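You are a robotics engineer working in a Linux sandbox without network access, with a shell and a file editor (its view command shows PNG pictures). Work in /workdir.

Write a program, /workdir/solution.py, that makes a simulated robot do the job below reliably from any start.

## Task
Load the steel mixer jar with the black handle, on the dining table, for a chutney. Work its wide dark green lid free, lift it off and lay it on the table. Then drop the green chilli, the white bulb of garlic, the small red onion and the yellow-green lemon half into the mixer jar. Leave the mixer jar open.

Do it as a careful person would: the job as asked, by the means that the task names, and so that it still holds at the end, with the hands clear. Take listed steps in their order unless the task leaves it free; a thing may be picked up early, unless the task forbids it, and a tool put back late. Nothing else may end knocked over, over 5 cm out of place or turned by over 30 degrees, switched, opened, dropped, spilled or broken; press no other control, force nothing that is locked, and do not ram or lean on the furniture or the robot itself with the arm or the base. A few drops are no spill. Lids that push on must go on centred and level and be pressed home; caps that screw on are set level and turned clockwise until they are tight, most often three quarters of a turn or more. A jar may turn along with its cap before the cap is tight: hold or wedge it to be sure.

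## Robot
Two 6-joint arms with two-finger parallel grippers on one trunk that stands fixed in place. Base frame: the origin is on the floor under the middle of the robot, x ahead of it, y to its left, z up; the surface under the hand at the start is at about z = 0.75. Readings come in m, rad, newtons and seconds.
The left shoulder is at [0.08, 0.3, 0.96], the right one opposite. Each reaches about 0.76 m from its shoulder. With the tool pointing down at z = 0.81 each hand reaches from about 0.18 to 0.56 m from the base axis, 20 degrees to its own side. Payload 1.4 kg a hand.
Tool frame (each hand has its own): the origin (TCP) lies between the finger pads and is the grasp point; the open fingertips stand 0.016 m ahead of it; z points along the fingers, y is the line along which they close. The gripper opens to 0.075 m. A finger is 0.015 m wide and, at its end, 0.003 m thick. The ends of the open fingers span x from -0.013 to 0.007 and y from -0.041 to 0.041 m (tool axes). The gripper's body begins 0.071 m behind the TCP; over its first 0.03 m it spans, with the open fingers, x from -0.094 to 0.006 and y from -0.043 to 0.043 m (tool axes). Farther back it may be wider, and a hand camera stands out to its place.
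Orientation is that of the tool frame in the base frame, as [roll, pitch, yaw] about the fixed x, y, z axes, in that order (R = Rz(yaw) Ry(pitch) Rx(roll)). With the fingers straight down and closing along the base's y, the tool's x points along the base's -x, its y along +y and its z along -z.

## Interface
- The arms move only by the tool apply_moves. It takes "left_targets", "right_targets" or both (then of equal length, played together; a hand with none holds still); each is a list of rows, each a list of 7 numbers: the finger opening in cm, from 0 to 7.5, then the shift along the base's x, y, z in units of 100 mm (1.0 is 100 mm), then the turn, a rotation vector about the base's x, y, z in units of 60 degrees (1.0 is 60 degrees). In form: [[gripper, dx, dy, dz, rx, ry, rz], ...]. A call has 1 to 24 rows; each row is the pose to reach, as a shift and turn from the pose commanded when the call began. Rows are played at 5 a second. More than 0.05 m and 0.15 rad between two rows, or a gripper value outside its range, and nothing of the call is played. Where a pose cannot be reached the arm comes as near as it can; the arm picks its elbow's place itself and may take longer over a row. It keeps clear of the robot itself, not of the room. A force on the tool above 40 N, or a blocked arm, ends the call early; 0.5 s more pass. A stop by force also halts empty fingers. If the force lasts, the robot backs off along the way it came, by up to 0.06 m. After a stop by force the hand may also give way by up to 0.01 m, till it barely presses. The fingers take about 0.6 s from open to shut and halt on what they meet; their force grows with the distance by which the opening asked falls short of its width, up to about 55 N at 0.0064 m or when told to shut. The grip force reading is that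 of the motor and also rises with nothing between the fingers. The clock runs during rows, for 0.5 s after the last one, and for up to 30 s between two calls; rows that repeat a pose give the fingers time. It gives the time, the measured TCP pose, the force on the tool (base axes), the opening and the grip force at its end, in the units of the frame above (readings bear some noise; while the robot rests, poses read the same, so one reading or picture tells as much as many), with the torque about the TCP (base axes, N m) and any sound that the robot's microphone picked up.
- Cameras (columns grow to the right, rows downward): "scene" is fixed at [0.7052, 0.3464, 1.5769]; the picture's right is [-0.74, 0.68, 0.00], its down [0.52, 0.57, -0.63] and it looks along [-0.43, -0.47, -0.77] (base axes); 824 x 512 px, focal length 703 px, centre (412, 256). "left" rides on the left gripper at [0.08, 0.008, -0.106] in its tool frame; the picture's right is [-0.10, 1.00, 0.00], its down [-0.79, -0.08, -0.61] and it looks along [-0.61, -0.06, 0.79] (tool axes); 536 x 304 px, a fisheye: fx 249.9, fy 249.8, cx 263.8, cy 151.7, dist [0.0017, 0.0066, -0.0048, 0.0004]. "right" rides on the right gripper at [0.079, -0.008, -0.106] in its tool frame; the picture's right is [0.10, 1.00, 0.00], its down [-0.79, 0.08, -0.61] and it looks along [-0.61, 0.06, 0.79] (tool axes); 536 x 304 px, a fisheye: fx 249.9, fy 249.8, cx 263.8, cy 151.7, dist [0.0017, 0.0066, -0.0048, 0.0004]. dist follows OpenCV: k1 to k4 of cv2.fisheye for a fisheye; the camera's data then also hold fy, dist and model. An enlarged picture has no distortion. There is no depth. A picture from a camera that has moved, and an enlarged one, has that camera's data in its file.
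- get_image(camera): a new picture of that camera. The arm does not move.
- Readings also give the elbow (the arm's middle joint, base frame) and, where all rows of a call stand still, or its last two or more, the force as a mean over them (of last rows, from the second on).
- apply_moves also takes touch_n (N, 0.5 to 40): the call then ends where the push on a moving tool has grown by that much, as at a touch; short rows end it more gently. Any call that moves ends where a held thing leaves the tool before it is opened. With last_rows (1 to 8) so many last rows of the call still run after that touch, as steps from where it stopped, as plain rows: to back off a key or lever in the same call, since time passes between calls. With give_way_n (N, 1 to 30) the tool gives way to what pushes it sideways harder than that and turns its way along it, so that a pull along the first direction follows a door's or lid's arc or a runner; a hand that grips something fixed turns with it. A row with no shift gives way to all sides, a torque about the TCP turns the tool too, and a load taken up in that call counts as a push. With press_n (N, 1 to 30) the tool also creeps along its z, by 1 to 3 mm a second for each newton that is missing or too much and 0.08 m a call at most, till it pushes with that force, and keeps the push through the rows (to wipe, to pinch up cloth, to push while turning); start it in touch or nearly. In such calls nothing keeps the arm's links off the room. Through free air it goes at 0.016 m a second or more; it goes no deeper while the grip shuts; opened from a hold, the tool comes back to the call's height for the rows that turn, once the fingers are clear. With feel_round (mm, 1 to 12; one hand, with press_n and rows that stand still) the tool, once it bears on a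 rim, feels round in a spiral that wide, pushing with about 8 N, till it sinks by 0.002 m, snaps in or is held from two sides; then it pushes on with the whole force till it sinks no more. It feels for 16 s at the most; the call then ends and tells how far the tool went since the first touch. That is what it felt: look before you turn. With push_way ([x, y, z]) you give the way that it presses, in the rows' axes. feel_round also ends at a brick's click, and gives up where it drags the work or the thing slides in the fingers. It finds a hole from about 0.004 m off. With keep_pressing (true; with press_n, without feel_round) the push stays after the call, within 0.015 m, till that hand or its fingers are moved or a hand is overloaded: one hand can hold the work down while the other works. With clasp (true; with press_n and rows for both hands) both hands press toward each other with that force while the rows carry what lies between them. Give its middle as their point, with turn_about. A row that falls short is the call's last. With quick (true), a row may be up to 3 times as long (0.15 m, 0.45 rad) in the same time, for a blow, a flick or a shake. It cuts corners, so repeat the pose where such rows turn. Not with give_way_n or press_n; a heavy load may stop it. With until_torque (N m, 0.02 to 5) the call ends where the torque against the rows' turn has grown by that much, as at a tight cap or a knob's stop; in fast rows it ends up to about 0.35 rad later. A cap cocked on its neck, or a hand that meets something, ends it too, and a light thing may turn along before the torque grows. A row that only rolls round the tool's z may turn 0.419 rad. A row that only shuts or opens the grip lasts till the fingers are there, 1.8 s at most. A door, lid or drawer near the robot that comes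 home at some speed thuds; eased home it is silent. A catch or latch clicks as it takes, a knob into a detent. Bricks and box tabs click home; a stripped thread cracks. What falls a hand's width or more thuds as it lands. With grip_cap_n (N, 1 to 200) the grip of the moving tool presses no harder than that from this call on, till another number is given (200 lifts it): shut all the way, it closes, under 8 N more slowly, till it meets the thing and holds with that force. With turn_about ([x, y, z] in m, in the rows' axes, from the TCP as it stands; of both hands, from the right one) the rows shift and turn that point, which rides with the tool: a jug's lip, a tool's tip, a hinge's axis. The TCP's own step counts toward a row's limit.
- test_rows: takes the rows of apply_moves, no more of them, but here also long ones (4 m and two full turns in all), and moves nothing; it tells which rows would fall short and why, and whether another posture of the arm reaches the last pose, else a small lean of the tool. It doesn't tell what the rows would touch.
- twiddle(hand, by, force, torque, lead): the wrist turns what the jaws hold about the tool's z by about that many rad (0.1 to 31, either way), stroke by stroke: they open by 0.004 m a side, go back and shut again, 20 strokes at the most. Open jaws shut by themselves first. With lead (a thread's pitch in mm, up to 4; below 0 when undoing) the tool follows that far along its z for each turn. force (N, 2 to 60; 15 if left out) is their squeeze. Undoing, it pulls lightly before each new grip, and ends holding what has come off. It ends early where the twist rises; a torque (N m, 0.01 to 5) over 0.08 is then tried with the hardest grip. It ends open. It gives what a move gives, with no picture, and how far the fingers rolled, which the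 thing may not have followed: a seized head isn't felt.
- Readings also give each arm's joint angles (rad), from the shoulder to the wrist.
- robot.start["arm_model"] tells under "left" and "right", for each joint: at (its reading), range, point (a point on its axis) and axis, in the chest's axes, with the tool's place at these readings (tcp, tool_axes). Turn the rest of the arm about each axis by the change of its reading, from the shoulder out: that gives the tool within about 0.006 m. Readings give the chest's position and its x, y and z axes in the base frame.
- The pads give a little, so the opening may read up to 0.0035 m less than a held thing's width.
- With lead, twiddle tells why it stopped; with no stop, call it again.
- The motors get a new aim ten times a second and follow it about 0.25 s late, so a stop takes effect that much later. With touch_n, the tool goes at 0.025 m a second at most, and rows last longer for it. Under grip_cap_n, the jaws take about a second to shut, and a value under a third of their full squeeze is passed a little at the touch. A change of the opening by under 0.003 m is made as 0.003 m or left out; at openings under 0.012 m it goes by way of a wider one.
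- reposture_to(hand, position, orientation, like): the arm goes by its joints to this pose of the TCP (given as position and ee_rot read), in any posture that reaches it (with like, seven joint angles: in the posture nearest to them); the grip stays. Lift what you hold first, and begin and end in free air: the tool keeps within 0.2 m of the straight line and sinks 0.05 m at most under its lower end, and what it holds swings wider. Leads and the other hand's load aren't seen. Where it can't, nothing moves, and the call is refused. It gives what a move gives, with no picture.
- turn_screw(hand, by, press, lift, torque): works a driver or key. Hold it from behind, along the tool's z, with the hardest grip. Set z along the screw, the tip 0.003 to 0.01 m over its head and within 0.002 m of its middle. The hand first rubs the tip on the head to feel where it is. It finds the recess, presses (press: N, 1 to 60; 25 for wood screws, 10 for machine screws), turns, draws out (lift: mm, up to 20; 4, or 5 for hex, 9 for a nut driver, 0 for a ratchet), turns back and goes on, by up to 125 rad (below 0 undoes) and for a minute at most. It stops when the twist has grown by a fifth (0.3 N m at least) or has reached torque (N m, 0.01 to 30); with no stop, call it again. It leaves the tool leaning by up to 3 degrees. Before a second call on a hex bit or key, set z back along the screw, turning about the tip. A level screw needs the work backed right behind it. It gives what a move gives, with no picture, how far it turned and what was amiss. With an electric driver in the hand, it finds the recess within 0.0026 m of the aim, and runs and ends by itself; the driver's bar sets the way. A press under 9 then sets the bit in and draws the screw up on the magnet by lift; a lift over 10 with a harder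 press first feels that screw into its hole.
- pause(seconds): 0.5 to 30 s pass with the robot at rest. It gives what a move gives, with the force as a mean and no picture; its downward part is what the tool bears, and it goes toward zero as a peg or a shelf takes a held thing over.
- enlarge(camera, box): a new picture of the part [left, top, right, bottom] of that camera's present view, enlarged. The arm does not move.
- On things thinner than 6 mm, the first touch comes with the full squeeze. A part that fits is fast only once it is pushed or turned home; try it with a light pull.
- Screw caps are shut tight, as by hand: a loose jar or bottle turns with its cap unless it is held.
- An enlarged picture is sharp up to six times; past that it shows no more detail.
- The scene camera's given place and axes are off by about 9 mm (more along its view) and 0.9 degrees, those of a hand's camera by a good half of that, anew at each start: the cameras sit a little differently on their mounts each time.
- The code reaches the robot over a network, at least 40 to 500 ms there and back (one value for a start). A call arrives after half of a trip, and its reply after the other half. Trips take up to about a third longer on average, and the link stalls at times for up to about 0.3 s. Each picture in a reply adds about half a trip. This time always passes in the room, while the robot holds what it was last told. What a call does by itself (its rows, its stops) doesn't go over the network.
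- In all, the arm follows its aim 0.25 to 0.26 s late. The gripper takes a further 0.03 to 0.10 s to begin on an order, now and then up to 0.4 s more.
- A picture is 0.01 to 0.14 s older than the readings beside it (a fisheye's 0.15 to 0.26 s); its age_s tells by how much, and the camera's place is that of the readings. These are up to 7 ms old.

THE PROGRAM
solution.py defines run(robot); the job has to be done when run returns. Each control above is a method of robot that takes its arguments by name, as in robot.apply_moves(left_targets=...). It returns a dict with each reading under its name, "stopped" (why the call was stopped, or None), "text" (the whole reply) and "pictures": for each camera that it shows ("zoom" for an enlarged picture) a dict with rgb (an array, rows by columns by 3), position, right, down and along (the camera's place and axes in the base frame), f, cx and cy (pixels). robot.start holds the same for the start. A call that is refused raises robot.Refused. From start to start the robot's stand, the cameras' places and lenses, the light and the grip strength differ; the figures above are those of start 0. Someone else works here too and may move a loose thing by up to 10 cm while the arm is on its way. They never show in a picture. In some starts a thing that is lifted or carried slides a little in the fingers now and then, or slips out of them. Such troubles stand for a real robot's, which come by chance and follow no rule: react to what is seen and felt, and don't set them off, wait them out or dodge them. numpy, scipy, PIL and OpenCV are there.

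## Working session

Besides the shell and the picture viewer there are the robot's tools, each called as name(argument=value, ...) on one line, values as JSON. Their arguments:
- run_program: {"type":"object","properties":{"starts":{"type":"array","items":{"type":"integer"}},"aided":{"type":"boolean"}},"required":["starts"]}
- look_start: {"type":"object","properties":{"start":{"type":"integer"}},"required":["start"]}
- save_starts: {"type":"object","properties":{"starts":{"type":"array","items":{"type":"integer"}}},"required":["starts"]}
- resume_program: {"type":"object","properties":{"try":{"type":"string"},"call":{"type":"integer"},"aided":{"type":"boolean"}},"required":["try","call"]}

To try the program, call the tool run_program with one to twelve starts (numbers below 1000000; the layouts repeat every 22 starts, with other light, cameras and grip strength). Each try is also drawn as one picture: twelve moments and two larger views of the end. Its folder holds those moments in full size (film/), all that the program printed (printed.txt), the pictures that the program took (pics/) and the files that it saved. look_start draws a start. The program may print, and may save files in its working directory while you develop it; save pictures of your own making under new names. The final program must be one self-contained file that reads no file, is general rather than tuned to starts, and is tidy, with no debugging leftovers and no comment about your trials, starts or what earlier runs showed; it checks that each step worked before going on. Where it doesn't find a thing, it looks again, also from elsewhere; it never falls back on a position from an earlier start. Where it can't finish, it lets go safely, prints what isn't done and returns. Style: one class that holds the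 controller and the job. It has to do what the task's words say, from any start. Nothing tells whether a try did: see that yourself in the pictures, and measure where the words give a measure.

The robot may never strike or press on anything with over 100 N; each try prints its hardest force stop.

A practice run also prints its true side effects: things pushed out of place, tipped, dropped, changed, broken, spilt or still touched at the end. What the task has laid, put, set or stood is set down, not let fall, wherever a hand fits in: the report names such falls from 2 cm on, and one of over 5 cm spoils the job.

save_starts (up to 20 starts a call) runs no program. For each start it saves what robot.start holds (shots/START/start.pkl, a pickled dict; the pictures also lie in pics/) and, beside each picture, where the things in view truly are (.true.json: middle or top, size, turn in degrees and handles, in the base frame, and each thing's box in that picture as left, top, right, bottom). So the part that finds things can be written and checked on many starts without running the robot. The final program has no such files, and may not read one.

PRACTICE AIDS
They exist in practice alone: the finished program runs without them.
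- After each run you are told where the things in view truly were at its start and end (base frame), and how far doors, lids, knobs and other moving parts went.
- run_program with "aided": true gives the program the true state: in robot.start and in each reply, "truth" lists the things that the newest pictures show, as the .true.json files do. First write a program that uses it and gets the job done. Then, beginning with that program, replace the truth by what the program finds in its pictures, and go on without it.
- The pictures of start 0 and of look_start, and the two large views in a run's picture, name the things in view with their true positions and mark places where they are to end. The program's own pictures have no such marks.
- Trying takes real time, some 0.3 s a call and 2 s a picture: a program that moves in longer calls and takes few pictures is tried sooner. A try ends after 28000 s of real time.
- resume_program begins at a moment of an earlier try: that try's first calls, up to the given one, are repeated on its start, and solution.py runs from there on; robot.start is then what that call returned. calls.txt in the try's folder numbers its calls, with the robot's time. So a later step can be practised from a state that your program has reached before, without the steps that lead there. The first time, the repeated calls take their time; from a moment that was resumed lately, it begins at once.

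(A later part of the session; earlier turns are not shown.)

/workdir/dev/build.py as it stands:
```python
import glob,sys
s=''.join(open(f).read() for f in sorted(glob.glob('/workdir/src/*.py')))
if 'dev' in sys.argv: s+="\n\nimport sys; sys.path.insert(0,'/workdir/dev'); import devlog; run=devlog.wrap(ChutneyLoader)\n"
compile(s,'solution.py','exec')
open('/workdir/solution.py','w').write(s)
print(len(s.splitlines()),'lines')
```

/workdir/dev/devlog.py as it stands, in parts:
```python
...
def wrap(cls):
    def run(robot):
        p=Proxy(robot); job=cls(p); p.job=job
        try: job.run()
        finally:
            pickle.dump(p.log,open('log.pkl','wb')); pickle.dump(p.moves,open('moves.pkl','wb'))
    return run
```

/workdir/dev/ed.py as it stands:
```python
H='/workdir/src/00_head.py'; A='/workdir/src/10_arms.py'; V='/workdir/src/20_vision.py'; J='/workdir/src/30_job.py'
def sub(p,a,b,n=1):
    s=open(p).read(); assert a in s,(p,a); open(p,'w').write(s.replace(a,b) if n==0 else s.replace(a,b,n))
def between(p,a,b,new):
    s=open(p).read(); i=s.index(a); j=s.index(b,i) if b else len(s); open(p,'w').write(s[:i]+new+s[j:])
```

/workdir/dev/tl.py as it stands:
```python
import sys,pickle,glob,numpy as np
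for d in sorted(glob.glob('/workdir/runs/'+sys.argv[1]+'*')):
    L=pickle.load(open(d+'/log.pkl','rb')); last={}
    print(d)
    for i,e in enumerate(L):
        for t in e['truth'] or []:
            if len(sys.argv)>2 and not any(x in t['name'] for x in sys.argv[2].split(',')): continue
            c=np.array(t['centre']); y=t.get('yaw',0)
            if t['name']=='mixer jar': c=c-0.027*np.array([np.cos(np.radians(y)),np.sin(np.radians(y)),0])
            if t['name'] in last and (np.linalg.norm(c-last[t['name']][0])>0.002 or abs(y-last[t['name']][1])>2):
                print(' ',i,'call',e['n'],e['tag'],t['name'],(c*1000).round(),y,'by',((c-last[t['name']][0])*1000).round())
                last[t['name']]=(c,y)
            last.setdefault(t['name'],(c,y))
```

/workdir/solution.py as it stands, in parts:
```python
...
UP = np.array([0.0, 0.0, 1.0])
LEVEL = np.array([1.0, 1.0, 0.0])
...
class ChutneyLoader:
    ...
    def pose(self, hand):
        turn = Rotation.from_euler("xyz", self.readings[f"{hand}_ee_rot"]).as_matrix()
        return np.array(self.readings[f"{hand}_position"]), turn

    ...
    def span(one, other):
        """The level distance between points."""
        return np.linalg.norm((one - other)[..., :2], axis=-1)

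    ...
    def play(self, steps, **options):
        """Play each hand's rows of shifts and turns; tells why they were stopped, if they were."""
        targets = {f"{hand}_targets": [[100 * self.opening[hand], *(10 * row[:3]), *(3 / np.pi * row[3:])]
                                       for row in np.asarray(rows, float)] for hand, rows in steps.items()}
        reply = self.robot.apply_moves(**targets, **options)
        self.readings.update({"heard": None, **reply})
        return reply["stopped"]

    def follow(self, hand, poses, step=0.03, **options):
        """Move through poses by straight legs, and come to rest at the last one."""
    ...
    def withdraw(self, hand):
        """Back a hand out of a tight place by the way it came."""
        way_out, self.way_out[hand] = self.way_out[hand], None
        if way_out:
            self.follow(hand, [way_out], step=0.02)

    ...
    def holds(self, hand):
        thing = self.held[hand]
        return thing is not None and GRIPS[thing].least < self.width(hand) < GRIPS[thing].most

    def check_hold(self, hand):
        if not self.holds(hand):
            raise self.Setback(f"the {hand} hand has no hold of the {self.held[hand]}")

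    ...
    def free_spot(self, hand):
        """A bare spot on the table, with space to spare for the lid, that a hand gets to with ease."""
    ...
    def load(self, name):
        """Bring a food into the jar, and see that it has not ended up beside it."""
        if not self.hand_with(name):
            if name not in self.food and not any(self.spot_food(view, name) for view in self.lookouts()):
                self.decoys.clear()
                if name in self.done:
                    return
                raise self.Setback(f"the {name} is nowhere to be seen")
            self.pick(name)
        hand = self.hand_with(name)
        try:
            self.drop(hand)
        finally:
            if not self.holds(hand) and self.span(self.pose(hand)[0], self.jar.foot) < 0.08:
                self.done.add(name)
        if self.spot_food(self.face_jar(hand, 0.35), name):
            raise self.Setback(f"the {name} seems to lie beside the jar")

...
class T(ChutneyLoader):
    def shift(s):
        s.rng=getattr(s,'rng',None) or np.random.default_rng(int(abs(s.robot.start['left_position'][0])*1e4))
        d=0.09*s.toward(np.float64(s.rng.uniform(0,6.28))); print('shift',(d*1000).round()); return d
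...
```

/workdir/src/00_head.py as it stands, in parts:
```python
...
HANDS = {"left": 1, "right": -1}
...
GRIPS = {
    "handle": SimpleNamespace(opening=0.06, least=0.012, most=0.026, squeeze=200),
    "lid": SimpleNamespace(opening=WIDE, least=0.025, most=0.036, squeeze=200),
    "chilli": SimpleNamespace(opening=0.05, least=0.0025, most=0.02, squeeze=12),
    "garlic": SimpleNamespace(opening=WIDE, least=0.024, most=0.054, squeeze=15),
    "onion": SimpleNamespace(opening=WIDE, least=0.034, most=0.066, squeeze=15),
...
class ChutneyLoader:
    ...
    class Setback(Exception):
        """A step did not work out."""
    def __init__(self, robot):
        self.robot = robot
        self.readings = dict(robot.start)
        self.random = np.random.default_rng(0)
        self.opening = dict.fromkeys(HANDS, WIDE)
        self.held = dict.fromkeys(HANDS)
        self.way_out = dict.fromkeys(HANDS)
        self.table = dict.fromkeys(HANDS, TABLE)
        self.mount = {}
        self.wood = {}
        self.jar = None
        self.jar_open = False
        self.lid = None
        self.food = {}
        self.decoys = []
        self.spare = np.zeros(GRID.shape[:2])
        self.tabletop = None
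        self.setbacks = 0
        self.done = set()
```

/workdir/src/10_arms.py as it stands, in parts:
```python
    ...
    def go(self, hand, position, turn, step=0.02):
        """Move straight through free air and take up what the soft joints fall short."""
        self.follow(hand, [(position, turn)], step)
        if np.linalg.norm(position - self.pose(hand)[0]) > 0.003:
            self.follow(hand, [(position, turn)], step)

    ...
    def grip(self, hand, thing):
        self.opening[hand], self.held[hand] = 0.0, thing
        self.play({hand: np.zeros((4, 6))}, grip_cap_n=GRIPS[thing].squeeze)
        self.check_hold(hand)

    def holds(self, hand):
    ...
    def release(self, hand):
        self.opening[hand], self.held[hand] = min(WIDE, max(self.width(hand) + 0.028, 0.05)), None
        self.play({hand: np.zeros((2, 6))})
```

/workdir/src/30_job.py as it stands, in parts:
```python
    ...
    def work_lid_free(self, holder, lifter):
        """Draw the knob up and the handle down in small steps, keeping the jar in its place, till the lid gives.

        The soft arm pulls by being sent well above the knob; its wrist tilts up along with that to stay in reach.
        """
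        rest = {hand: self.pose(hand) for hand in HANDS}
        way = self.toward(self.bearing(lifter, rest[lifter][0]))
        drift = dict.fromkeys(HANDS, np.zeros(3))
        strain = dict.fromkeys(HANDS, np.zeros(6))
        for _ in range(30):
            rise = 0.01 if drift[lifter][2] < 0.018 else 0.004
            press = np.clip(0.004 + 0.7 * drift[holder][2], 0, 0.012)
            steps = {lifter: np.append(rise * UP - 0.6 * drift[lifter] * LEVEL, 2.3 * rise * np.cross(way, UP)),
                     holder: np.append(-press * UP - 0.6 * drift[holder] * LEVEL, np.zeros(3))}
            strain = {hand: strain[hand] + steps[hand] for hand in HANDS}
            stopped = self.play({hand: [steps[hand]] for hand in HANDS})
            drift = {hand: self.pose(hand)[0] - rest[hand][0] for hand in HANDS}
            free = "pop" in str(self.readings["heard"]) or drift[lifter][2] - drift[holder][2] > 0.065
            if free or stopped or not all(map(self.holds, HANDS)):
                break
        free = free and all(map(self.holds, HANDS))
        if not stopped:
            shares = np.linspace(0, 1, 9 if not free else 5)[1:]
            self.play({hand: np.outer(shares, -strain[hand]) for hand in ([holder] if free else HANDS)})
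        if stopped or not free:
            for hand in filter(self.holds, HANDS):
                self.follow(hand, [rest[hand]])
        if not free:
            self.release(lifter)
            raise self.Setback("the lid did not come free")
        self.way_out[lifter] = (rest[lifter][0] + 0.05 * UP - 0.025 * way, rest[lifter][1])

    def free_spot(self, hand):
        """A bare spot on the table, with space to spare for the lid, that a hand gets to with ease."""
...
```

```bash
cd /workdir/dev; python - <<'E'
from ed import *
sub(J,'''        finally:
            if not self.holds(hand) and self.span(self.pose(hand)[0], self.jar.foot) < 0.08:
                self.done.add(name)
''','''        except self.Setback:
            # What slipped out over the mouth counts as loaded, unless the next try finds it on the table.
            if not self.holds(hand) and self.span(self.pose(hand)[0], self.jar.foot) < 0.08:
                self.done.add(name)
            raise
        self.done.add(name)
''')
E
cat > e13.py <<'E'

class T(ChutneyLoader):
    def set_down(s,hand):
        if not getattr(s,'once',0):
            s.once=1; s.withdraw(hand); spot=s.free_spot(hand); p,R=s.pose(hand)
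            share=[0.1,0.5,0.75,1.0][int(open('/workdir/dev/k').read())%4]; open('/workdir/dev/k','a').write('')
            k=int(open('/workdir/dev/k').read()); open('/workdir/dev/k','w').write(str(k+1))
            q=p+share*(spot-p)*LEVEL-(0.06*UP if share==1 else 0); s.follow(hand,[(q,R)]); print('let go at',share,q.round(3))
            s.opening[hand]=0.06; s.play({hand:np.zeros((2,6))}); s.opening[hand]=0; s.play({hand:np.zeros((3,6))}); s.check_hold(hand)
        return super().set_down(hand)
    def load_all(s): pass
    def check_table(s): pass
run=devlog.wrap(T)
E
echo 0 > k; cd ..; python dev/build.py dev; python - <<'E'
s=open('/workdir/dev/e13.py').read()
a=s.index("            share=["); b=s.index("            q=p+")
s=s[:a]+"            share=[0.1,0.5,0.75,1.0][int(abs(s.robot.start['left_position'][0])*1e4)%4]\n"+s[b:]
open('/workdir/solution.py','a').write(s); open('/workdir/dev/e13.py','w').write(s)
import pickle
for i in range(33,40): print(i,int(abs(pickle.load(open(f'/workdir/shots/{i}/start.pkl','rb'))['left_position'][0])*1e4)%4,end='; ')
E
```

```text
1050 lines
33 2; 34 2; 35 1; 36 0; 37 1; 38 1; 39 0; 
```

run_program(starts=[33,34,35,36,37], aided=true)

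```text
start 33: the program ran to its end; ended at 75 s after 55 calls; force stops 0; side effects: none; picture: runs/021_start33/film.png
truly, at the start (base frame, m): mixer jar middle [0.52, 0.047, 0.834], turned 90.0 degrees; green chilli middle [0.36, 0.141, 0.755], turned -90.0 degrees; garlic middle [0.36, -0.12, 0.769], turned -90.0 degrees; onion middle [0.34, 0.01, 0.773], turned -90.0 degrees; lemon half middle [0.33, -0.22, 0.76], turned -90.0 degrees; steel plate middle [0.58, -0.34, 0.762], turned 102.0 degrees; steel bowl middle [0.63, -0.39, 0.773], turned 157.0 degrees; mixer jar lid middle [0.52, 0.02, 0.93], turned 90.0 degrees; steel tumbler middle [0.8, -0.45, 0.8], turned -90.0 degrees
truly, at the end (base frame, m): mixer jar middle [0.517, 0.041, 0.834], turned 88.0 degrees; green chilli middle [0.36, 0.141, 0.755], turned -90.0 degrees; garlic middle [0.36, -0.12, 0.769], turned -90.0 degrees; onion middle [0.34, 0.01, 0.773], turned -90.0 degrees; lemon half middle [0.33, -0.22, 0.76], turned -90.0 degrees; steel plate middle [0.58, -0.34, 0.762], turned 102.0 degrees; steel bowl middle [0.63, -0.39, 0.773], turned 157.0 degrees; mixer jar lid middle [0.641, -0.101, 0.771], turned 68.0 degrees
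truly, parts that move: spice mill drawer slides from 0 (shut) to 70 (open) mm: 0 at the start, 0 to 0 on the way, 0 at the end; spice mill crank turns from 0 (shut) to 360 (open) degrees: 0 at the start, 0 to 0 on the way, 0 at the end
Setback: the target is not where it was.
Setback: the right hand's way leads out of its reach.
Not done: the chilli is not in the jar.
Not done: the garlic is not in the jar.
Not done: the onion is not in the jar.
Not done: the lemon is not in the jar.

start 34: the program ran to its end; ended at 92 s after 60 calls; force stops 0; side effects: none; picture: runs/021_start34/film.png
truly, at the start (base frame, m): mixer jar middle [0.52, 0.097, 0.834], turned 90.0 degrees; green chilli middle [0.36, 0.191, 0.755], turned -90.0 degrees; garlic middle [0.36, -0.07, 0.769], turned -90.0 degrees; onion middle [0.34, 0.06, 0.773], turned -90.0 degrees; lemon half middle [0.33, -0.17, 0.76], turned -90.0 degrees; steel plate middle [0.58, -0.29, 0.762], turned 102.0 degrees; steel bowl middle [0.63, -0.34, 0.773], turned 157.0 degrees; mixer jar lid middle [0.52, 0.07, 0.93], turned 90.0 degrees; steel tumbler middle [0.8, -0.4, 0.8], turned -90.0 degrees
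truly, at the end (base frame, m): mixer jar middle [0.515, 0.087, 0.834], turned 88.0 degrees; green chilli middle [0.36, 0.191, 0.755], turned -90.0 degrees; garlic middle [0.36, -0.07, 0.769], turned -90.0 degrees; onion middle [0.34, 0.06, 0.773], turned -90.0 degrees; lemon half middle [0.33, -0.17, 0.76], turned -90.0 degrees; steel plate middle [0.58, -0.29, 0.762], turned 102.0 degrees; steel bowl middle [0.63, -0.34, 0.773], turned 157.0 degrees
truly, parts that move: spice mill drawer slides from 0 (shut) to 70 (open) mm: 0 at the start, 0 to 0 on the way, 0 at the end
Setback: the target is not where it was.
Setback: the right hand's way leads out of its reach.
Not done: the chilli is not in the jar.
Not done: the garlic is not in the jar.
Not done: the onion is not in the jar.
Not done: the lemon is not in the jar.

start 35: the program ran to its end; ended at 154 s after 115 calls; force stops 0; side effects: none; picture: runs/021_start35/film.png
truly, at the start (base frame, m): mixer jar middle [0.47, 0.047, 0.834], turned 90.0 degrees; green chilli middle [0.31, 0.141, 0.755], turned -90.0 degrees; garlic middle [0.31, -0.12, 0.769], turned -90.0 degrees; onion middle [0.29, 0.01, 0.773], turned -90.0 degrees; lemon half middle [0.28, -0.22, 0.76], turned -90.0 degrees; steel plate middle [0.53, -0.34, 0.762], turned 102.0 degrees; steel bowl middle [0.58, -0.39, 0.773], turned 157.0 degrees; mixer jar lid middle [0.47, 0.02, 0.93], turned 90.0 degrees; steel tumbler middle [0.75, -0.45, 0.8], turned -90.0 degrees; jar lid middle [0.79, -0.16, 0.811], turned -99.0 degrees; plastic jar middle [0.79, -0.16, 0.783], turned -99.0 degrees
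truly, at the end (base frame, m): mixer jar middle [0.452, 0.017, 0.834], turned 88.0 degrees; green chilli middle [0.31, 0.141, 0.755], turned -90.0 degrees; garlic middle [0.31, -0.12, 0.769], turned -90.0 degrees; onion middle [0.29, 0.01, 0.773], turned -90.0 degrees; lemon half middle [0.28, -0.22, 0.76], turned -90.0 degrees; steel plate middle [0.53, -0.34, 0.762], turned 102.0 degrees; steel bowl middle [0.58, -0.39, 0.773], turned 157.0 degrees; mixer jar lid middle [0.619, -0.086, 0.771], turned 70.0 degrees
truly, parts that move: spice mill drawer slides from 0 (shut) to 70 (open) mm: 0 at the start, 0 to 0 on the way, 0 at the end; spice mill crank turns from 0 (shut) to 360 (open) degrees: 0 at the start, 0 to 0 on the way, 0 at the end
Setback: the lid did not come free.
let go at 0.5 [ 0.537 -0.036  0.998]
Setback: the right hand has no hold of the lid.
Not done: the chilli is not in the jar.
Not done: the garlic is not in the jar.
Not done: the onion is not in the jar.
Not done: the lemon is not in the jar.

start 36: the program ran to its end; ended at 110 s after 85 calls; force stops 0; side effects: none; picture: runs/021_start36/film.png
truly, at the start (base frame, m): mixer jar middle [0.52, 0.047, 0.834], turned 90.0 degrees; green chilli middle [0.36, 0.141, 0.755], turned -90.0 degrees; garlic middle [0.36, -0.12, 0.769], turned -90.0 degrees; onion middle [0.34, 0.01, 0.773], turned -90.0 degrees; lemon half middle [0.33, -0.22, 0.76], turned -90.0 degrees; steel plate middle [0.58, -0.34, 0.762], turned 102.0 degrees; steel bowl middle [0.63, -0.39, 0.773], turned 157.0 degrees; mixer jar lid middle [0.52, 0.02, 0.93], turned 90.0 degrees; steel tumbler middle [0.8, -0.45, 0.8], turned -90.0 degrees
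truly, at the end (base frame, m): mixer jar middle [0.518, 0.041, 0.834], turned 88.0 degrees; green chilli middle [0.36, 0.141, 0.755], turned -90.0 degrees; garlic middle [0.36, -0.12, 0.769], turned -90.0 degrees; onion middle [0.34, 0.01, 0.773], turned -90.0 degrees; lemon half middle [0.33, -0.22, 0.76], turned -90.0 degrees; steel plate middle [0.58, -0.34, 0.762], turned 102.0 degrees; steel bowl middle [0.63, -0.39, 0.773], turned 157.0 degrees
truly, parts that move: spice mill drawer slides from 0 (shut) to 70 (open) mm: 0 at the start, 0 to 0 on the way, 0 at the end; spice mill crank turns from 0 (shut) to 360 (open) degrees: 0 at the start, 0 to 0 on the way, 0 at the end
let go at 0.1 [0.515 0.    1.008]
Setback: the right hand has no hold of the lid.
Not done: the chilli is not in the jar.
Not done: the garlic is not in the jar.
Not done: the onion is not in the jar.
Not done: the lemon is not in the jar.

start 37: the program ran to its end; ended at 112 s after 76 calls; force stops 0; side effects: none; picture: runs/021_start37/film.png
truly, at the start (base frame, m): mixer jar middle [0.52, 0.097, 0.834], turned 90.0 degrees; green chilli middle [0.36, 0.191, 0.755], turned -90.0 degrees; garlic middle [0.36, -0.07, 0.769], turned -90.0 degrees; onion middle [0.34, 0.06, 0.773], turned -90.0 degrees; lemon half middle [0.33, -0.17, 0.76], turned -90.0 degrees; steel plate middle [0.58, -0.29, 0.762], turned 102.0 degrees; steel bowl middle [0.63, -0.34, 0.773], turned 157.0 degrees; mixer jar lid middle [0.52, 0.07, 0.93], turned 90.0 degrees; steel tumbler middle [0.8, -0.4, 0.8], turned -90.0 degrees
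truly, at the end (base frame, m): mixer jar middle [0.52, 0.094, 0.834], turned 89.0 degrees; green chilli middle [0.36, 0.191, 0.755], turned -90.0 degrees; garlic middle [0.36, -0.07, 0.769], turned -90.0 degrees; onion middle [0.34, 0.06, 0.773], turned -90.0 degrees; lemon half middle [0.33, -0.17, 0.76], turned -90.0 degrees; steel plate middle [0.58, -0.29, 0.762], turned 102.0 degrees; steel bowl middle [0.63, -0.34, 0.773], turned 157.0 degrees
truly, parts that move: spice mill drawer slides from 0 (shut) to 70 (open) mm: 0 at the start, 0 to 0 on the way, 0 at the end; spice mill crank turns from 0 (shut) to 360 (open) degrees: 0 at the start, 0 to 0 on the way, 0 at the end
let go at 0.5 [0.575 0.017 1.009]
Setback: the right hand has no hold of the lid.
Not done: the chilli is not in the jar.
Not done: the garlic is not in the jar.
Not done: the onion is not in the jar.
Not done: the lemon is not in the jar.
```

```bash
cd /workdir; python dev/tl.py 021_start35 mixer | cut -c1-170; python dev/tl.py 021_start36 lid | grep mixer | cut -c1-170;  python dev/tl.py 021_start37 lid | grep mixer| cut -c1-170; python - <<'E'
import pickle,numpy as np
np.set_printoptions(precision=0,suppress=True,linewidth=200)
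M=pickle.load(open('runs/021_start35/moves.pkl','rb'))
for n,w,k,x in M:
    if 'work_lid_free' in w or w.endswith('.grip'):
        print(n,w[-14:],'L',np.array(x['left_position'])*1000,np.array(x['left_ft_force']),'w%.1f'%(x['left_gripper_width']*1000),'R',np.array(x['right_position'])*1000,np.array(x['right_ft_force']),'w%.1f'%(x['right_gripper_width']*1000),x.get('heard') or '',(x['stopped'] or '')[:60])
E
```

```text
/workdir/runs/021_start35
  16 call 45 remove_lid.take_knob.close_in.locate_knob mixer jar [466.  13. 834.] 88.0 by [-4. -7.  0.]
  16 call 45 remove_lid.take_knob.close_in.locate_knob mixer jar lid [466.  14. 930.] 88.0 by [-4. -6.  0.]
  20 call 71 remove_lid.search_lid.lookouts mixer jar [463.  21. 837.] 86.0 by [-3.  8.  3.]
  20 call 71 remove_lid.search_lid.lookouts mixer jar lid [480.  32. 937.] 94.0 by [14. 18.  7.]
  27 call 110 remove_lid.locate_knob mixer jar [464.  24. 837.] 85.0 by [1. 3. 0.]
  27 call 110 remove_lid.locate_knob mixer jar lid [619. -86. 771.] 70.0 by [ 139. -118. -166.]
  28 call 113 let_go_of_jar mixer jar [451. -10. 834.] 88.0 by [-13. -34.  -3.]
  15 call 46 remove_lid.search_lid.lookouts mixer jar lid [515.  -4. 930.] 85.0 by [ -5. -24.   0.]
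  18 call 53 remove_lid.take_knob.close_in.locate_knob mixer jar lid [521.  -2. 930.] 84.0 by [6. 2. 0.]
  20 call 80 remove_lid.locate_knob mixer jar lid [658. -88. 771.] 66.0 by [ 137.  -86. -159.]
  16 call 50 remove_lid.search_lid.lookouts mixer jar lid [ 617. -194.  788.] -58.0 by [  97. -264. -142.]
  20 call 61 remove_lid.take_knob.close_in.locate_knob mixer jar lid [ 620. -191.  791.] -60.0 by [3. 3. 3.]
  22 call 74 remove_lid.locate_knob mixer jar lid [642. -32. 771.] -34.0 by [ 22. 159. -20.]
22 .hold_jar.grip L [475. 124. 849.] [2. 1. 0.] w17.4 R [ 305. -331.  948.] [2. 0. 0.] w75.0  
33 take_knob.grip L [475. 124. 848.] [ 3. -1.  0.] w17.4 R [467.  30. 953.] [-2. -1.  2.] w30.4  
34 .work_lid_free L [475. 124. 848.] [ 2. -0.  0.] w17.4 R [466.  30. 954.] [6. 6. 2.] w30.4  
35 .work_lid_free L [476. 124. 848.] [3. 0. 3.] w17.4 R [467.  29. 955.] [ 2.  2. -3.] w30.2  
36 .work_lid_free L [476. 123. 848.] [2. 0. 2.] w17.4 R [466.  28. 956.] [ 5.  3. -4.] w30.2  
37 .work_lid_free L [475. 122. 848.] [ 2. -1.  2.] w17.4 R [465.  28. 957.] [11.  8. -4.] w30.2  
38 .work_lid_free L [474. 119. 846.] [-1.  0.  3.] w17.4 R [464.  25. 958.] [10.  8. -8.] w30.2  
39 .work_lid_free L [473. 119. 846.] [-0. -2.  4.] w17.4 R [463.  26. 959.] [10.  8. -7.] w30.2  
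40 .work_lid_free L [474. 120. 845.] [-0. -2.  2.] w17.4 R [470.  32. 999.] [6. 5. 2.] w21.9  
41 .work_lid_free L [474. 119. 846.] [-0. -0.  0.] w17.4 R [ 472.   33. 1010.] [-0.  0.  1.] w0.0  stopped in row 1 (right hand): the held thing left the tool;
42 .work_lid_free L [474. 118. 848.] [-1. -1.  0.] w17.4 R [ 471.   33. 1010.] [0. 0. 0.] w0.0  
43 d_free.release L [474. 118. 848.] [-0. -1.  0.] w17.4 R [ 471.   33. 1010.] [-1. -1. -1.] w49.8  
54 take_knob.grip L [474. 118. 848.] [ 0. -2. -1.] w17.4 R [462.  21. 952.] [-0.  0.  2.] w30.6  
55 .work_lid_free L [475. 118. 848.] [1. 0. 1.] w17.4 R [462.  21. 954.] [ 4.  4. -1.] w30.6  
56 .work_lid_free L [475. 118. 848.] [ 2. -0.  4.] w17.4 R [462.  21. 954.] [ 6.  5. -2.] w30.6  
57 .work_lid_free L [475. 118. 848.] [ 3. -0.  5.] w17.4 R [462.  20. 955.] [10.  7. -3.] w30.6  
58 .work_lid_free L [474. 116. 847.] [ 3. -0.  4.] w17.4 R [460.  19. 956.] [ 9.  7. -4.] w30.6  
59 .work_lid_free L [474. 114. 846.] [-5. -1.  5.] w17.4 R [459.  18. 956.] [ 4.  3. -9.] w30.6  
60 .work_lid_free L [473. 113. 846.] [-3. -2.  4.] w17.4 R [458.  17. 957.] [  0.   1. -11.] w30.6  
61 .work_lid_free L [472. 112. 846.] [-4. -3.  5.] w17.4 R [458.  17. 959.] [10.  8. -9.] w30.6  
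62 .work_lid_free L [471. 111. 846.] [-8. -3.  6.] w17.4 R [457.  16. 960.] [  3.   4. -13.] w30.6  
63 .work_lid_free L [475. 127. 832.] [-4. -1.  2.] w17.4 R [ 472.   31. 1028.] [6. 4. 3.] w31.7 pop 
64 .work_lid_free L [475. 125. 834.] [-0. -0. -1.] w17.4 R [ 472.   31. 1029.] [-0. -0. -1.] w0.0  stopped in row 1 (right hand): the held thing left the tool;
88 take_knob.grip L [475. 124. 834.] [ 0.  1. -1.] w17.4 R [475.  36. 960.] [1. 2. 2.] w31.4  
89 .work_lid_free L [475. 124. 834.] [ 1. -0.  3.] w17.4 R [473.  34. 962.] [7. 6. 2.] w31.4  
90 .work_lid_free L [475. 124. 834.] [2. 1. 5.] w17.4 R [472.  32. 962.] [-1.  1. -2.] w31.4  
91 .work_lid_free L [475. 124. 834.] [-1.  0.  5.] w17.4 R [469.  30. 964.] [-2. -2. -3.] w31.0  
92 .work_lid_free L [474. 124. 833.] [3. 2. 6.] w17.4 R [472.  33. 973.] [ 0. -1. -3.] w31.0  
93 .work_lid_free L [474. 124. 832.] [-2.  1.  6.] w17.4 R [473.  33. 982.] [-3. -2. -5.] w30.7  
94 .work_lid_free L [474. 125. 831.] [-1.  2.  7.] w17.4 R [475.  36. 990.] [ 4.  4. -1.] w30.7  
95 .work_lid_free L [475. 126. 829.] [-2.  2.  7.] w17.4 R [475.  37. 993.] [8. 7. 2.] w30.7  
96 .work_lid_free L [475. 126. 828.] [-1.  3.  7.] w17.4 R [476.  36. 996.] [ 4.  3. -0.] w30.7  
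97 .work_lid_free L [475. 126. 828.] [-2.  3.  7.] w17.4 R [ 475.   36. 1000.] [ 2.  2. -2.] w30.7  
98 .work_lid_free L [476. 125. 828.] [-0.  3.  7.] w17.4 R [ 475.   36. 1006.] [8. 7. 2.] w30.7  
99 .work_lid_free L [476. 125. 828.] [-1.  4.  8.] w17.4 R [ 476.   35. 1009.] [ 3.  2. -0.] w30.7  
100 .work_lid_free L [476. 125. 827.] [0. 4. 6.] w17.4 R [ 475.   36. 1013.] [7. 6. 2.] w30.7  
101 .work_lid_free L [477. 125. 826.] [1. 5. 6.] w17.4 R [ 475.   36. 1017.] [7. 6. 2.] w30.7  
102 .work_lid_free L [477. 123. 825.] [5. 3. 5.] w17.4 R [ 475.   35. 1023.] [5. 5. 2.] w30.7  
103 .work_lid_free L [476. 126. 829.] [-2. -1.  0.] w17.4 R [ 475.   35. 1023.] [3. 2. 1.] w30.7  
```

```bash
cd /workdir; sed -n '/^1\(0[3-9]\|1[0-5]\) /p' runs/021_start35/moves.txt | cut -c1-190; cd dev; python t_view.py 021_start35 raw 12,15,19,20,23,26,27,28 | cut -c1-70; grep PIC ../runs/021_start35/moves.txt | sed -n '8,28p' | awk '{printf "%s:%s:%s ",$1,$3,$4}'
```

```text
103 t128 remove_lid.work_lid_free l n4 g0.0 d[2.7, 6.2, 22.7]  -> [476.0, 125.8, 829.0] F[-1.7, -0.9, 0.4] w17.4  
104 t130 remove_lid.set_down.set_down.withdraw r n3 g0.0 d[-19.7, -15.0, -12.9]  -> [457.2, 21.8, 1011.7] F[5.1, 4.6, 1.2] w30.7  
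105 t134 remove_lid.set_down.set_down.travel r n14 g0.0 d[172.8, -101.8, -201.7]  -> [625.5, -81.4, 818.3] F[-7.5, -3.0, -0.4] w30.7  
106 t136 remove_lid.set_down.set_down.touch_down r n8 g0.0 d[0.0, 0.0, 0.0] {'press_n': 2.0, 'push_way': [0, 0, -1]} -> [630.6, -79.7, 805.1] F[0.9, 0.9, 1.7] w30.7  
107 t138 remove_lid.set_down.set_down.touch_down r n8 g0.0 d[0.0, 0.0, 0.0] {'press_n': 2.0, 'push_way': [0, 0, -1]} -> [637.5, -77.3, 802.0] F[-5.2, -1.3, 3.0] w30.7  
108 t140 remove_lid.set_down.set_down.release r n2 g5.9 d[0.0, 0.0, 0.0]  -> [635.3, -77.7, 797.7] F[-1.4, 0.2, 2.6] w58.7  
109 t141 remove_lid.set_down.set_down.withdraw r n5 g5.9 d[-57.8, -22.6, 42.3]  -> [572.3, -104.0, 820.2] F[4.8, 2.7, -1.8] w58.7  
110 PIC 27 right remove_lid.locate_knob
111 t143 let_go_of_jar.release l n2 g5.0 d[0.0, 0.0, 0.0]  -> [474.1, 126.3, 829.1] F[-0.3, 0.0, -1.5] w50.4  
112 t146 let_go_of_jar.withdraw l n8 g5.0 d[1.1, 108.6, 58.6]  -> [473.6, 233.8, 884.2] F[-0.1, 0.8, -2.0] w50.4  
113 PIC 28 left let_go_of_jar
114 t150 clear_hands.park.travel l n16 g5.0 d[-173.6, 96.2, 65.8]  -> [304.7, 331.0, 955.0] F[2.5, -0.8, -0.2] w50.4  
115 t154 clear_hands.park.travel r n14 g5.9 d[-272.1, -225.7, 129.8]  -> [301.6, -329.8, 953.1] F[2.4, 0.9, -0.2] w58.7  
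021_start35 12 right take_knob.close_in.locate_knob 
021_start35 15 right take_knob.close_in.locate_knob 
021_start35 19 right take_knob.close_in.locate_knob 
021_start35 20 scene remove_lid.search_lid.lookouts 
021_start35 23 right take_knob.close_in.locate_knob 
021_start35 26 right take_knob.close_in.locate_knob 
021_start35 27 right remove_lid.locate_knob 
021_start35 28 left let_go_of_jar 
18:10:left 21:11:left 24:12:right 27:13:right 29:14:right 32:15:right 45:16:right 48:17:right 50:18:right 53:19:right 71:20:scene 73:21:right 75:22:right 77:23:right 80:24:right 82:25:right 85:26:right 110:27:right 113:28:left 
```

View /workdir/dev/m1.png

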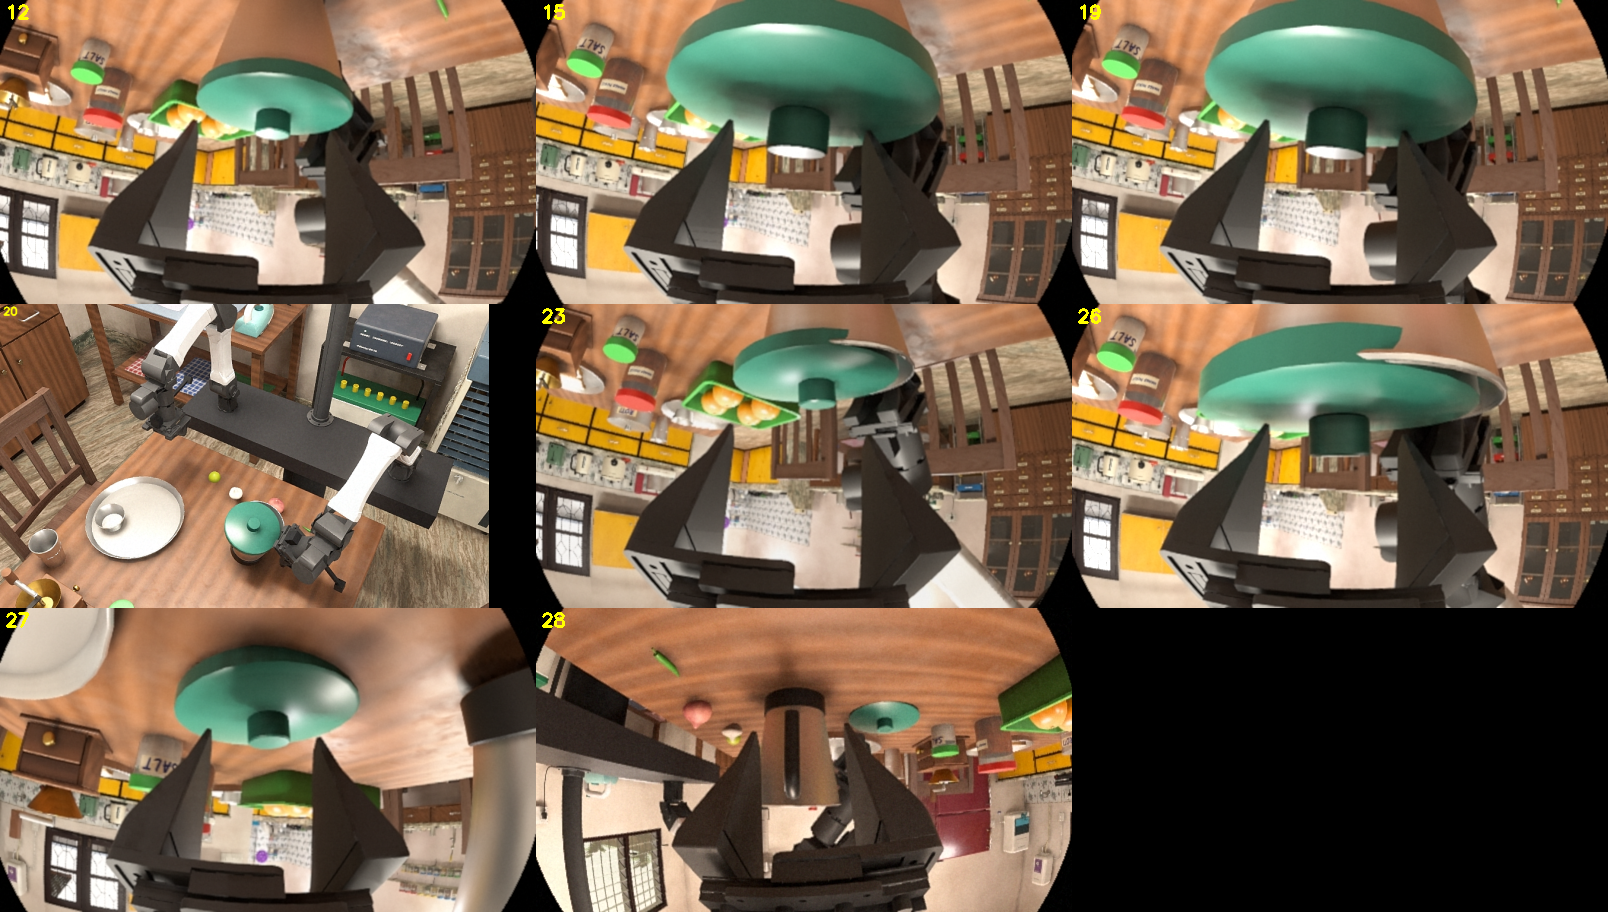

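```bash
cd /workdir/dev; python - <<'E'
from ed import *
sub(H,"        self.way_out = dict.fromkeys(HANDS)\n","        self.gripped_at = dict.fromkeys(HANDS)\n        self.way_out = dict.fromkeys(HANDS)\n")
sub(A,"grip_cap_n=GRIPS[thing].squeeze)\n","grip_cap_n=GRIPS[thing].squeeze)\n        self.gripped_at[hand] = self.pose(hand)\n")
sub(J,"        rest = {hand: self.pose(hand) for hand in HANDS}\n","        rest = self.gripped_at\n")
between(J,"        free = free and all(map(self.holds, HANDS))\n","        self.way_out[lifter] = (rest","""        free = free and all(map(self.holds, HANDS))
        if not stopped:
            shares = np.linspace(0, 1, 5 if free else 9)[1:]
            self.play({hand: np.outer(shares, -strain[hand]) for hand in ([holder] if free else HANDS)})
        if not free and self.holds(lifter):
            self.follow(lifter, [rest[lifter]])
        if not free or not self.holds(lifter):
            self.release(lifter)
        if self.holds(holder):
            self.go(holder, *rest[holder])
        if not self.holds(lifter):
            raise self.Setback("the lid did not come away in the hand")
""")
E
sed -n '/def work_lid_free/,/def free_spot/p' ../src/30_job.py; cd ..; python dev/build.py dev
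```

```text
    def work_lid_free(self, holder, lifter):
        """Draw the knob up and the handle down in small steps, keeping the jar in its place, till the lid gives.

        The soft arm pulls by being sent well above the knob; its wrist tilts up along with that to stay in reach.
        """
        rest = self.gripped_at
        way = self.toward(self.bearing(lifter, rest[lifter][0]))
        drift = dict.fromkeys(HANDS, np.zeros(3))
        strain = dict.fromkeys(HANDS, np.zeros(6))
        for _ in range(30):
            rise = 0.01 if drift[lifter][2] < 0.018 else 0.004
            press = np.clip(0.004 + 0.7 * drift[holder][2], 0, 0.012)
            steps = {lifter: np.append(rise * UP - 0.6 * drift[lifter] * LEVEL, 2.3 * rise * np.cross(way, UP)),
                     holder: np.append(-press * UP - 0.6 * drift[holder] * LEVEL, np.zeros(3))}
            strain = {hand: strain[hand] + steps[hand] for hand in HANDS}
            stopped = self.play({hand: [steps[hand]] for hand in HANDS})
            drift = {hand: self.pose(hand)[0] - rest[hand][0] for hand in HANDS}
            free = "pop" in str(self.readings["heard"]) or drift[lifter][2] - drift[holder][2] > 0.065
            if free or stopped or not all(map(self.holds, HANDS)):
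                break
        free = free and all(map(self.holds, HANDS))
        if not stopped:
            shares = np.linspace(0, 1, 5 if free else 9)[1:]
            self.play({hand: np.outer(shares, -strain[hand]) for hand in ([holder] if free else HANDS)})
        if not free and self.holds(lifter):
            self.follow(lifter, [rest[lifter]])
        if not free or not self.holds(lifter):
            self.release(lifter)
        if self.holds(holder):
            self.go(holder, *rest[holder])
        if not self.holds(lifter):
            raise self.Setback("the lid did not come away in the hand")
        self.way_out[lifter] = (rest[lifter][0] + 0.05 * UP - 0.025 * way, rest[lifter][1])

    def free_spot(self, hand):
1054 lines
```

run_program(starts=[35,13,38,39,33,34], aided=true)

```text
start 35: the program ran to its end; ended at 239 s after 154 calls; force stops 0; side effects: none; picture: runs/022_start35/film.png
truly, at the start (base frame, m): mixer jar middle [0.47, 0.047, 0.834], turned 90.0 degrees; green chilli middle [0.31, 0.141, 0.755], turned -90.0 degrees; garlic middle [0.31, -0.12, 0.769], turned -90.0 degrees; onion middle [0.29, 0.01, 0.773], turned -90.0 degrees; lemon half middle [0.28, -0.22, 0.76], turned -90.0 degrees; steel plate middle [0.53, -0.34, 0.762], turned 102.0 degrees; steel bowl middle [0.58, -0.39, 0.773], turned 157.0 degrees; mixer jar lid middle [0.47, 0.02, 0.93], turned 90.0 degrees; steel tumbler middle [0.75, -0.45, 0.8], turned -90.0 degrees; jar lid middle [0.79, -0.16, 0.811], turned -99.0 degrees; plastic jar middle [0.79, -0.16, 0.783], turned -99.0 degrees
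truly, at the end (base frame, m): mixer jar middle [0.463, 0.042, 0.834], turned 88.0 degrees; garlic middle [0.459, -0.008, 0.801], turned -20.0 degrees; onion middle [0.464, 0.036, 0.809], turned 134.0 degrees; steel plate middle [0.53, -0.34, 0.762], turned 102.0 degrees; steel bowl middle [0.58, -0.39, 0.773], turned 157.0 degrees; mixer jar lid middle [0.606, -0.092, 0.771], turned 71.0 degrees
truly, parts that move: spice mill drawer slides from 0 (shut) to 70 (open) mm: 0 at the start, 0 to 0 on the way, 0 at the end; spice mill crank turns from 0 (shut) to 360 (open) degrees: 0 at the start, 0 to 0 on the way, 0 at the end
Setback: the chilli is not where it was.
Done: the lid lies on the table and all four ingredients are in the open jar.

start 13: the program ran to its end; ended at 242 s after 158 calls; force stops 0; side effects: none; picture: runs/022_start13/film.png
truly, at the start (base frame, m): mixer jar middle [0.47, 0.047, 0.834], turned 90.0 degrees; green chilli middle [0.31, 0.141, 0.755], turned -90.0 degrees; garlic middle [0.31, -0.12, 0.769], turned -90.0 degrees; onion middle [0.29, 0.01, 0.773], turned -90.0 degrees; lemon half middle [0.28, -0.22, 0.76], turned -90.0 degrees; steel plate middle [0.53, -0.34, 0.762], turned 102.0 degrees; steel bowl middle [0.58, -0.39, 0.773], turned 157.0 degrees; mixer jar lid middle [0.47, 0.02, 0.93], turned 90.0 degrees; steel tumbler middle [0.75, -0.45, 0.8], turned -90.0 degrees; jar lid middle [0.79, -0.16, 0.811], turned -99.0 degrees; plastic jar middle [0.79, -0.16, 0.783], turned -99.0 degrees
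truly, at the end (base frame, m): mixer jar middle [0.472, 0.051, 0.834], turned 89.0 degrees; garlic middle [0.471, -0.001, 0.802], turned -5.0 degrees; lemon half middle [0.467, 0.012, 0.834], turned -31.0 degrees; steel plate middle [0.53, -0.34, 0.762], turned 102.0 degrees; steel bowl middle [0.58, -0.39, 0.773], turned 157.0 degrees; mixer jar lid middle [0.612, -0.091, 0.771], turned 63.0 degrees
truly, parts that move: spice mill drawer slides from 0 (shut) to 70 (open) mm: 0 at the start, 0 to 0 on the way, 0 at the end
Setback: the chilli is not where it was.
Done: the lid lies on the table and all four ingredients are in the open jar.

start 38: the program ran to its end; ended at 235 s after 165 calls; force stops 0; side effects: none; picture: runs/022_start38/film.png
truly, at the start (base frame, m): mixer jar middle [0.47, 0.047, 0.834], turned 90.0 degrees; green chilli middle [0.31, 0.141, 0.755], turned -90.0 degrees; garlic middle [0.31, -0.12, 0.769], turned -90.0 degrees; onion middle [0.29, 0.01, 0.773], turned -90.0 degrees; lemon half middle [0.28, -0.22, 0.76], turned -90.0 degrees; steel plate middle [0.53, -0.34, 0.762], turned 102.0 degrees; steel bowl middle [0.58, -0.39, 0.773], turned 157.0 degrees; mixer jar lid middle [0.47, 0.02, 0.93], turned 90.0 degrees; steel tumbler middle [0.75, -0.45, 0.8], turned -90.0 degrees; jar lid middle [0.79, -0.16, 0.811], turned -99.0 degrees; plastic jar middle [0.79, -0.16, 0.783], turned -99.0 degrees
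truly, at the end (base frame, m): mixer jar middle [0.469, 0.051, 0.834], turned 89.0 degrees; onion middle [0.449, 0.03, 0.807], turned -78.0 degrees; lemon half middle [0.472, 0.027, 0.836], turned -77.0 degrees; steel plate middle [0.53, -0.34, 0.762], turned 102.0 degrees; steel bowl middle [0.58, -0.39, 0.773], turned 157.0 degrees; mixer jar lid middle [0.614, -0.092, 0.771], turned 67.0 degrees
truly, parts that move: spice mill drawer slides from 0 (shut) to 70 (open) mm: 0 at the start, 0 to 0 on the way, 0 at the end; spice mill crank turns from 0 (shut) to 360 (open) degrees: 0 at the start, 0 to 0 on the way, 0 at the end
Setback: the right hand was stopped: stopped in row 4 (right hand): the held thing left the tool; the commanded pose is now the measured one.
Setback: the right hand has no hold of the lemon.
Done: the lid lies on the table and all four ingredients are in the open jar.

start 39: the program ran to its end; ended at 227 s after 164 calls; force stops 0; side effects: none; picture: runs/022_start39/film.png
truly, at the start (base frame, m): mixer jar middle [0.52, 0.047, 0.834], turned 90.0 degrees; green chilli middle [0.36, 0.141, 0.755], turned -90.0 degrees; garlic middle [0.36, -0.12, 0.769], turned -90.0 degrees; onion middle [0.34, 0.01, 0.773], turned -90.0 degrees; lemon half middle [0.33, -0.22, 0.76], turned -90.0 degrees; steel plate middle [0.58, -0.34, 0.762], turned 102.0 degrees; steel bowl middle [0.63, -0.39, 0.773], turned 157.0 degrees; mixer jar lid middle [0.52, 0.02, 0.93], turned 90.0 degrees; steel tumbler middle [0.8, -0.45, 0.8], turned -90.0 degrees
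truly, at the end (base frame, m): mixer jar middle [0.519, 0.049, 0.834], turned 89.0 degrees; green chilli middle [0.526, 0.024, 0.786], turned -28.0 degrees; garlic middle [0.532, 0.002, 0.802], turned -37.0 degrees; onion middle [0.507, 0.038, 0.818], turned -64.0 degrees; lemon half middle [0.544, 0.036, 0.795], turned -134.0 degrees; steel plate middle [0.58, -0.34, 0.762], turned 102.0 degrees; steel bowl middle [0.63, -0.39, 0.773], turned 157.0 degrees; mixer jar lid middle [0.645, -0.112, 0.771], turned 69.0 degrees
truly, parts that move: spice mill drawer slides from 0 (shut) to 70 (open) mm: 0 at the start, 0 to 0 on the way, 0 at the end; spice mill crank turns from 0 (shut) to 360 (open) degrees: 0 at the start, 0 to 0 on the way, 0 at the end
Setback: the target is not where it was.
Setback: the target is not where it was.
Done: the lid lies on the table and all four ingredients are in the open jar.

start 33: the program ran to its end; ended at 206 s after 154 calls; force stops 0; side effects: none; picture: runs/022_start33/film.png
truly, at the start (base frame, m): mixer jar middle [0.52, 0.047, 0.834], turned 90.0 degrees; green chilli middle [0.36, 0.141, 0.755], turned -90.0 degrees; garlic middle [0.36, -0.12, 0.769], turned -90.0 degrees; onion middle [0.34, 0.01, 0.773], turned -90.0 degrees; lemon half middle [0.33, -0.22, 0.76], turned -90.0 degrees; steel plate middle [0.58, -0.34, 0.762], turned 102.0 degrees; steel bowl middle [0.63, -0.39, 0.773], turned 157.0 degrees; mixer jar lid middle [0.52, 0.02, 0.93], turned 90.0 degrees; steel tumbler middle [0.8, -0.45, 0.8], turned -90.0 degrees
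truly, at the end (base frame, m): mixer jar middle [0.523, 0.049, 0.834], turned 91.0 degrees; garlic middle [0.53, 0.0, 0.801], turned -49.0 degrees; onion middle [0.518, 0.042, 0.808], turned -124.0 degrees; steel plate middle [0.58, -0.34, 0.762], turned 102.0 degrees; steel bowl middle [0.63, -0.39, 0.773], turned 157.0 degrees; mixer jar lid middle [0.623, -0.094, 0.771], turned 66.0 degrees
truly, parts that move: spice mill drawer slides from 0 (shut) to 70 (open) mm: 0 at the start, 0 to 0 on the way, 0 at the end
Setback: the target is not where it was.
Done: the lid lies on the table and all four ingredients are in the open jar.

start 34: the program ran to its end; ended at 250 s after 162 calls; force stops 0; side effects: none; picture: runs/022_start34/film.png
truly, at the start (base frame, m): mixer jar middle [0.52, 0.097, 0.834], turned 90.0 degrees; green chilli middle [0.36, 0.191, 0.755], turned -90.0 degrees; garlic middle [0.36, -0.07, 0.769], turned -90.0 degrees; onion middle [0.34, 0.06, 0.773], turned -90.0 degrees; lemon half middle [0.33, -0.17, 0.76], turned -90.0 degrees; steel plate middle [0.58, -0.29, 0.762], turned 102.0 degrees; steel bowl middle [0.63, -0.34, 0.773], turned 157.0 degrees; mixer jar lid middle [0.52, 0.07, 0.93], turned 90.0 degrees; steel tumbler middle [0.8, -0.4, 0.8], turned -90.0 degrees
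truly, at the end (base frame, m): mixer jar middle [0.514, 0.093, 0.834], turned 88.0 degrees; green chilli middle [0.523, 0.086, 0.787], turned 155.0 degrees; garlic middle [0.531, 0.051, 0.801], turned -70.0 degrees; onion middle [0.493, 0.075, 0.807], turned -82.0 degrees; lemon half middle [0.537, 0.086, 0.809], turned -137.0 degrees; steel plate middle [0.58, -0.29, 0.762], turned 102.0 degrees; steel bowl middle [0.63, -0.34, 0.773], turned 157.0 degrees
truly, parts that move: spice mill drawer slides from 0 (shut) to 70 (open) mm: 0 at the start, 0 to 0 on the way, 0 at the end
Setback: the target is not where it was.
Setback: the target is not where it was.
Setback: the target is not where it was.
Done: the lid lies on the table and all four ingredients are in the open jar.
```

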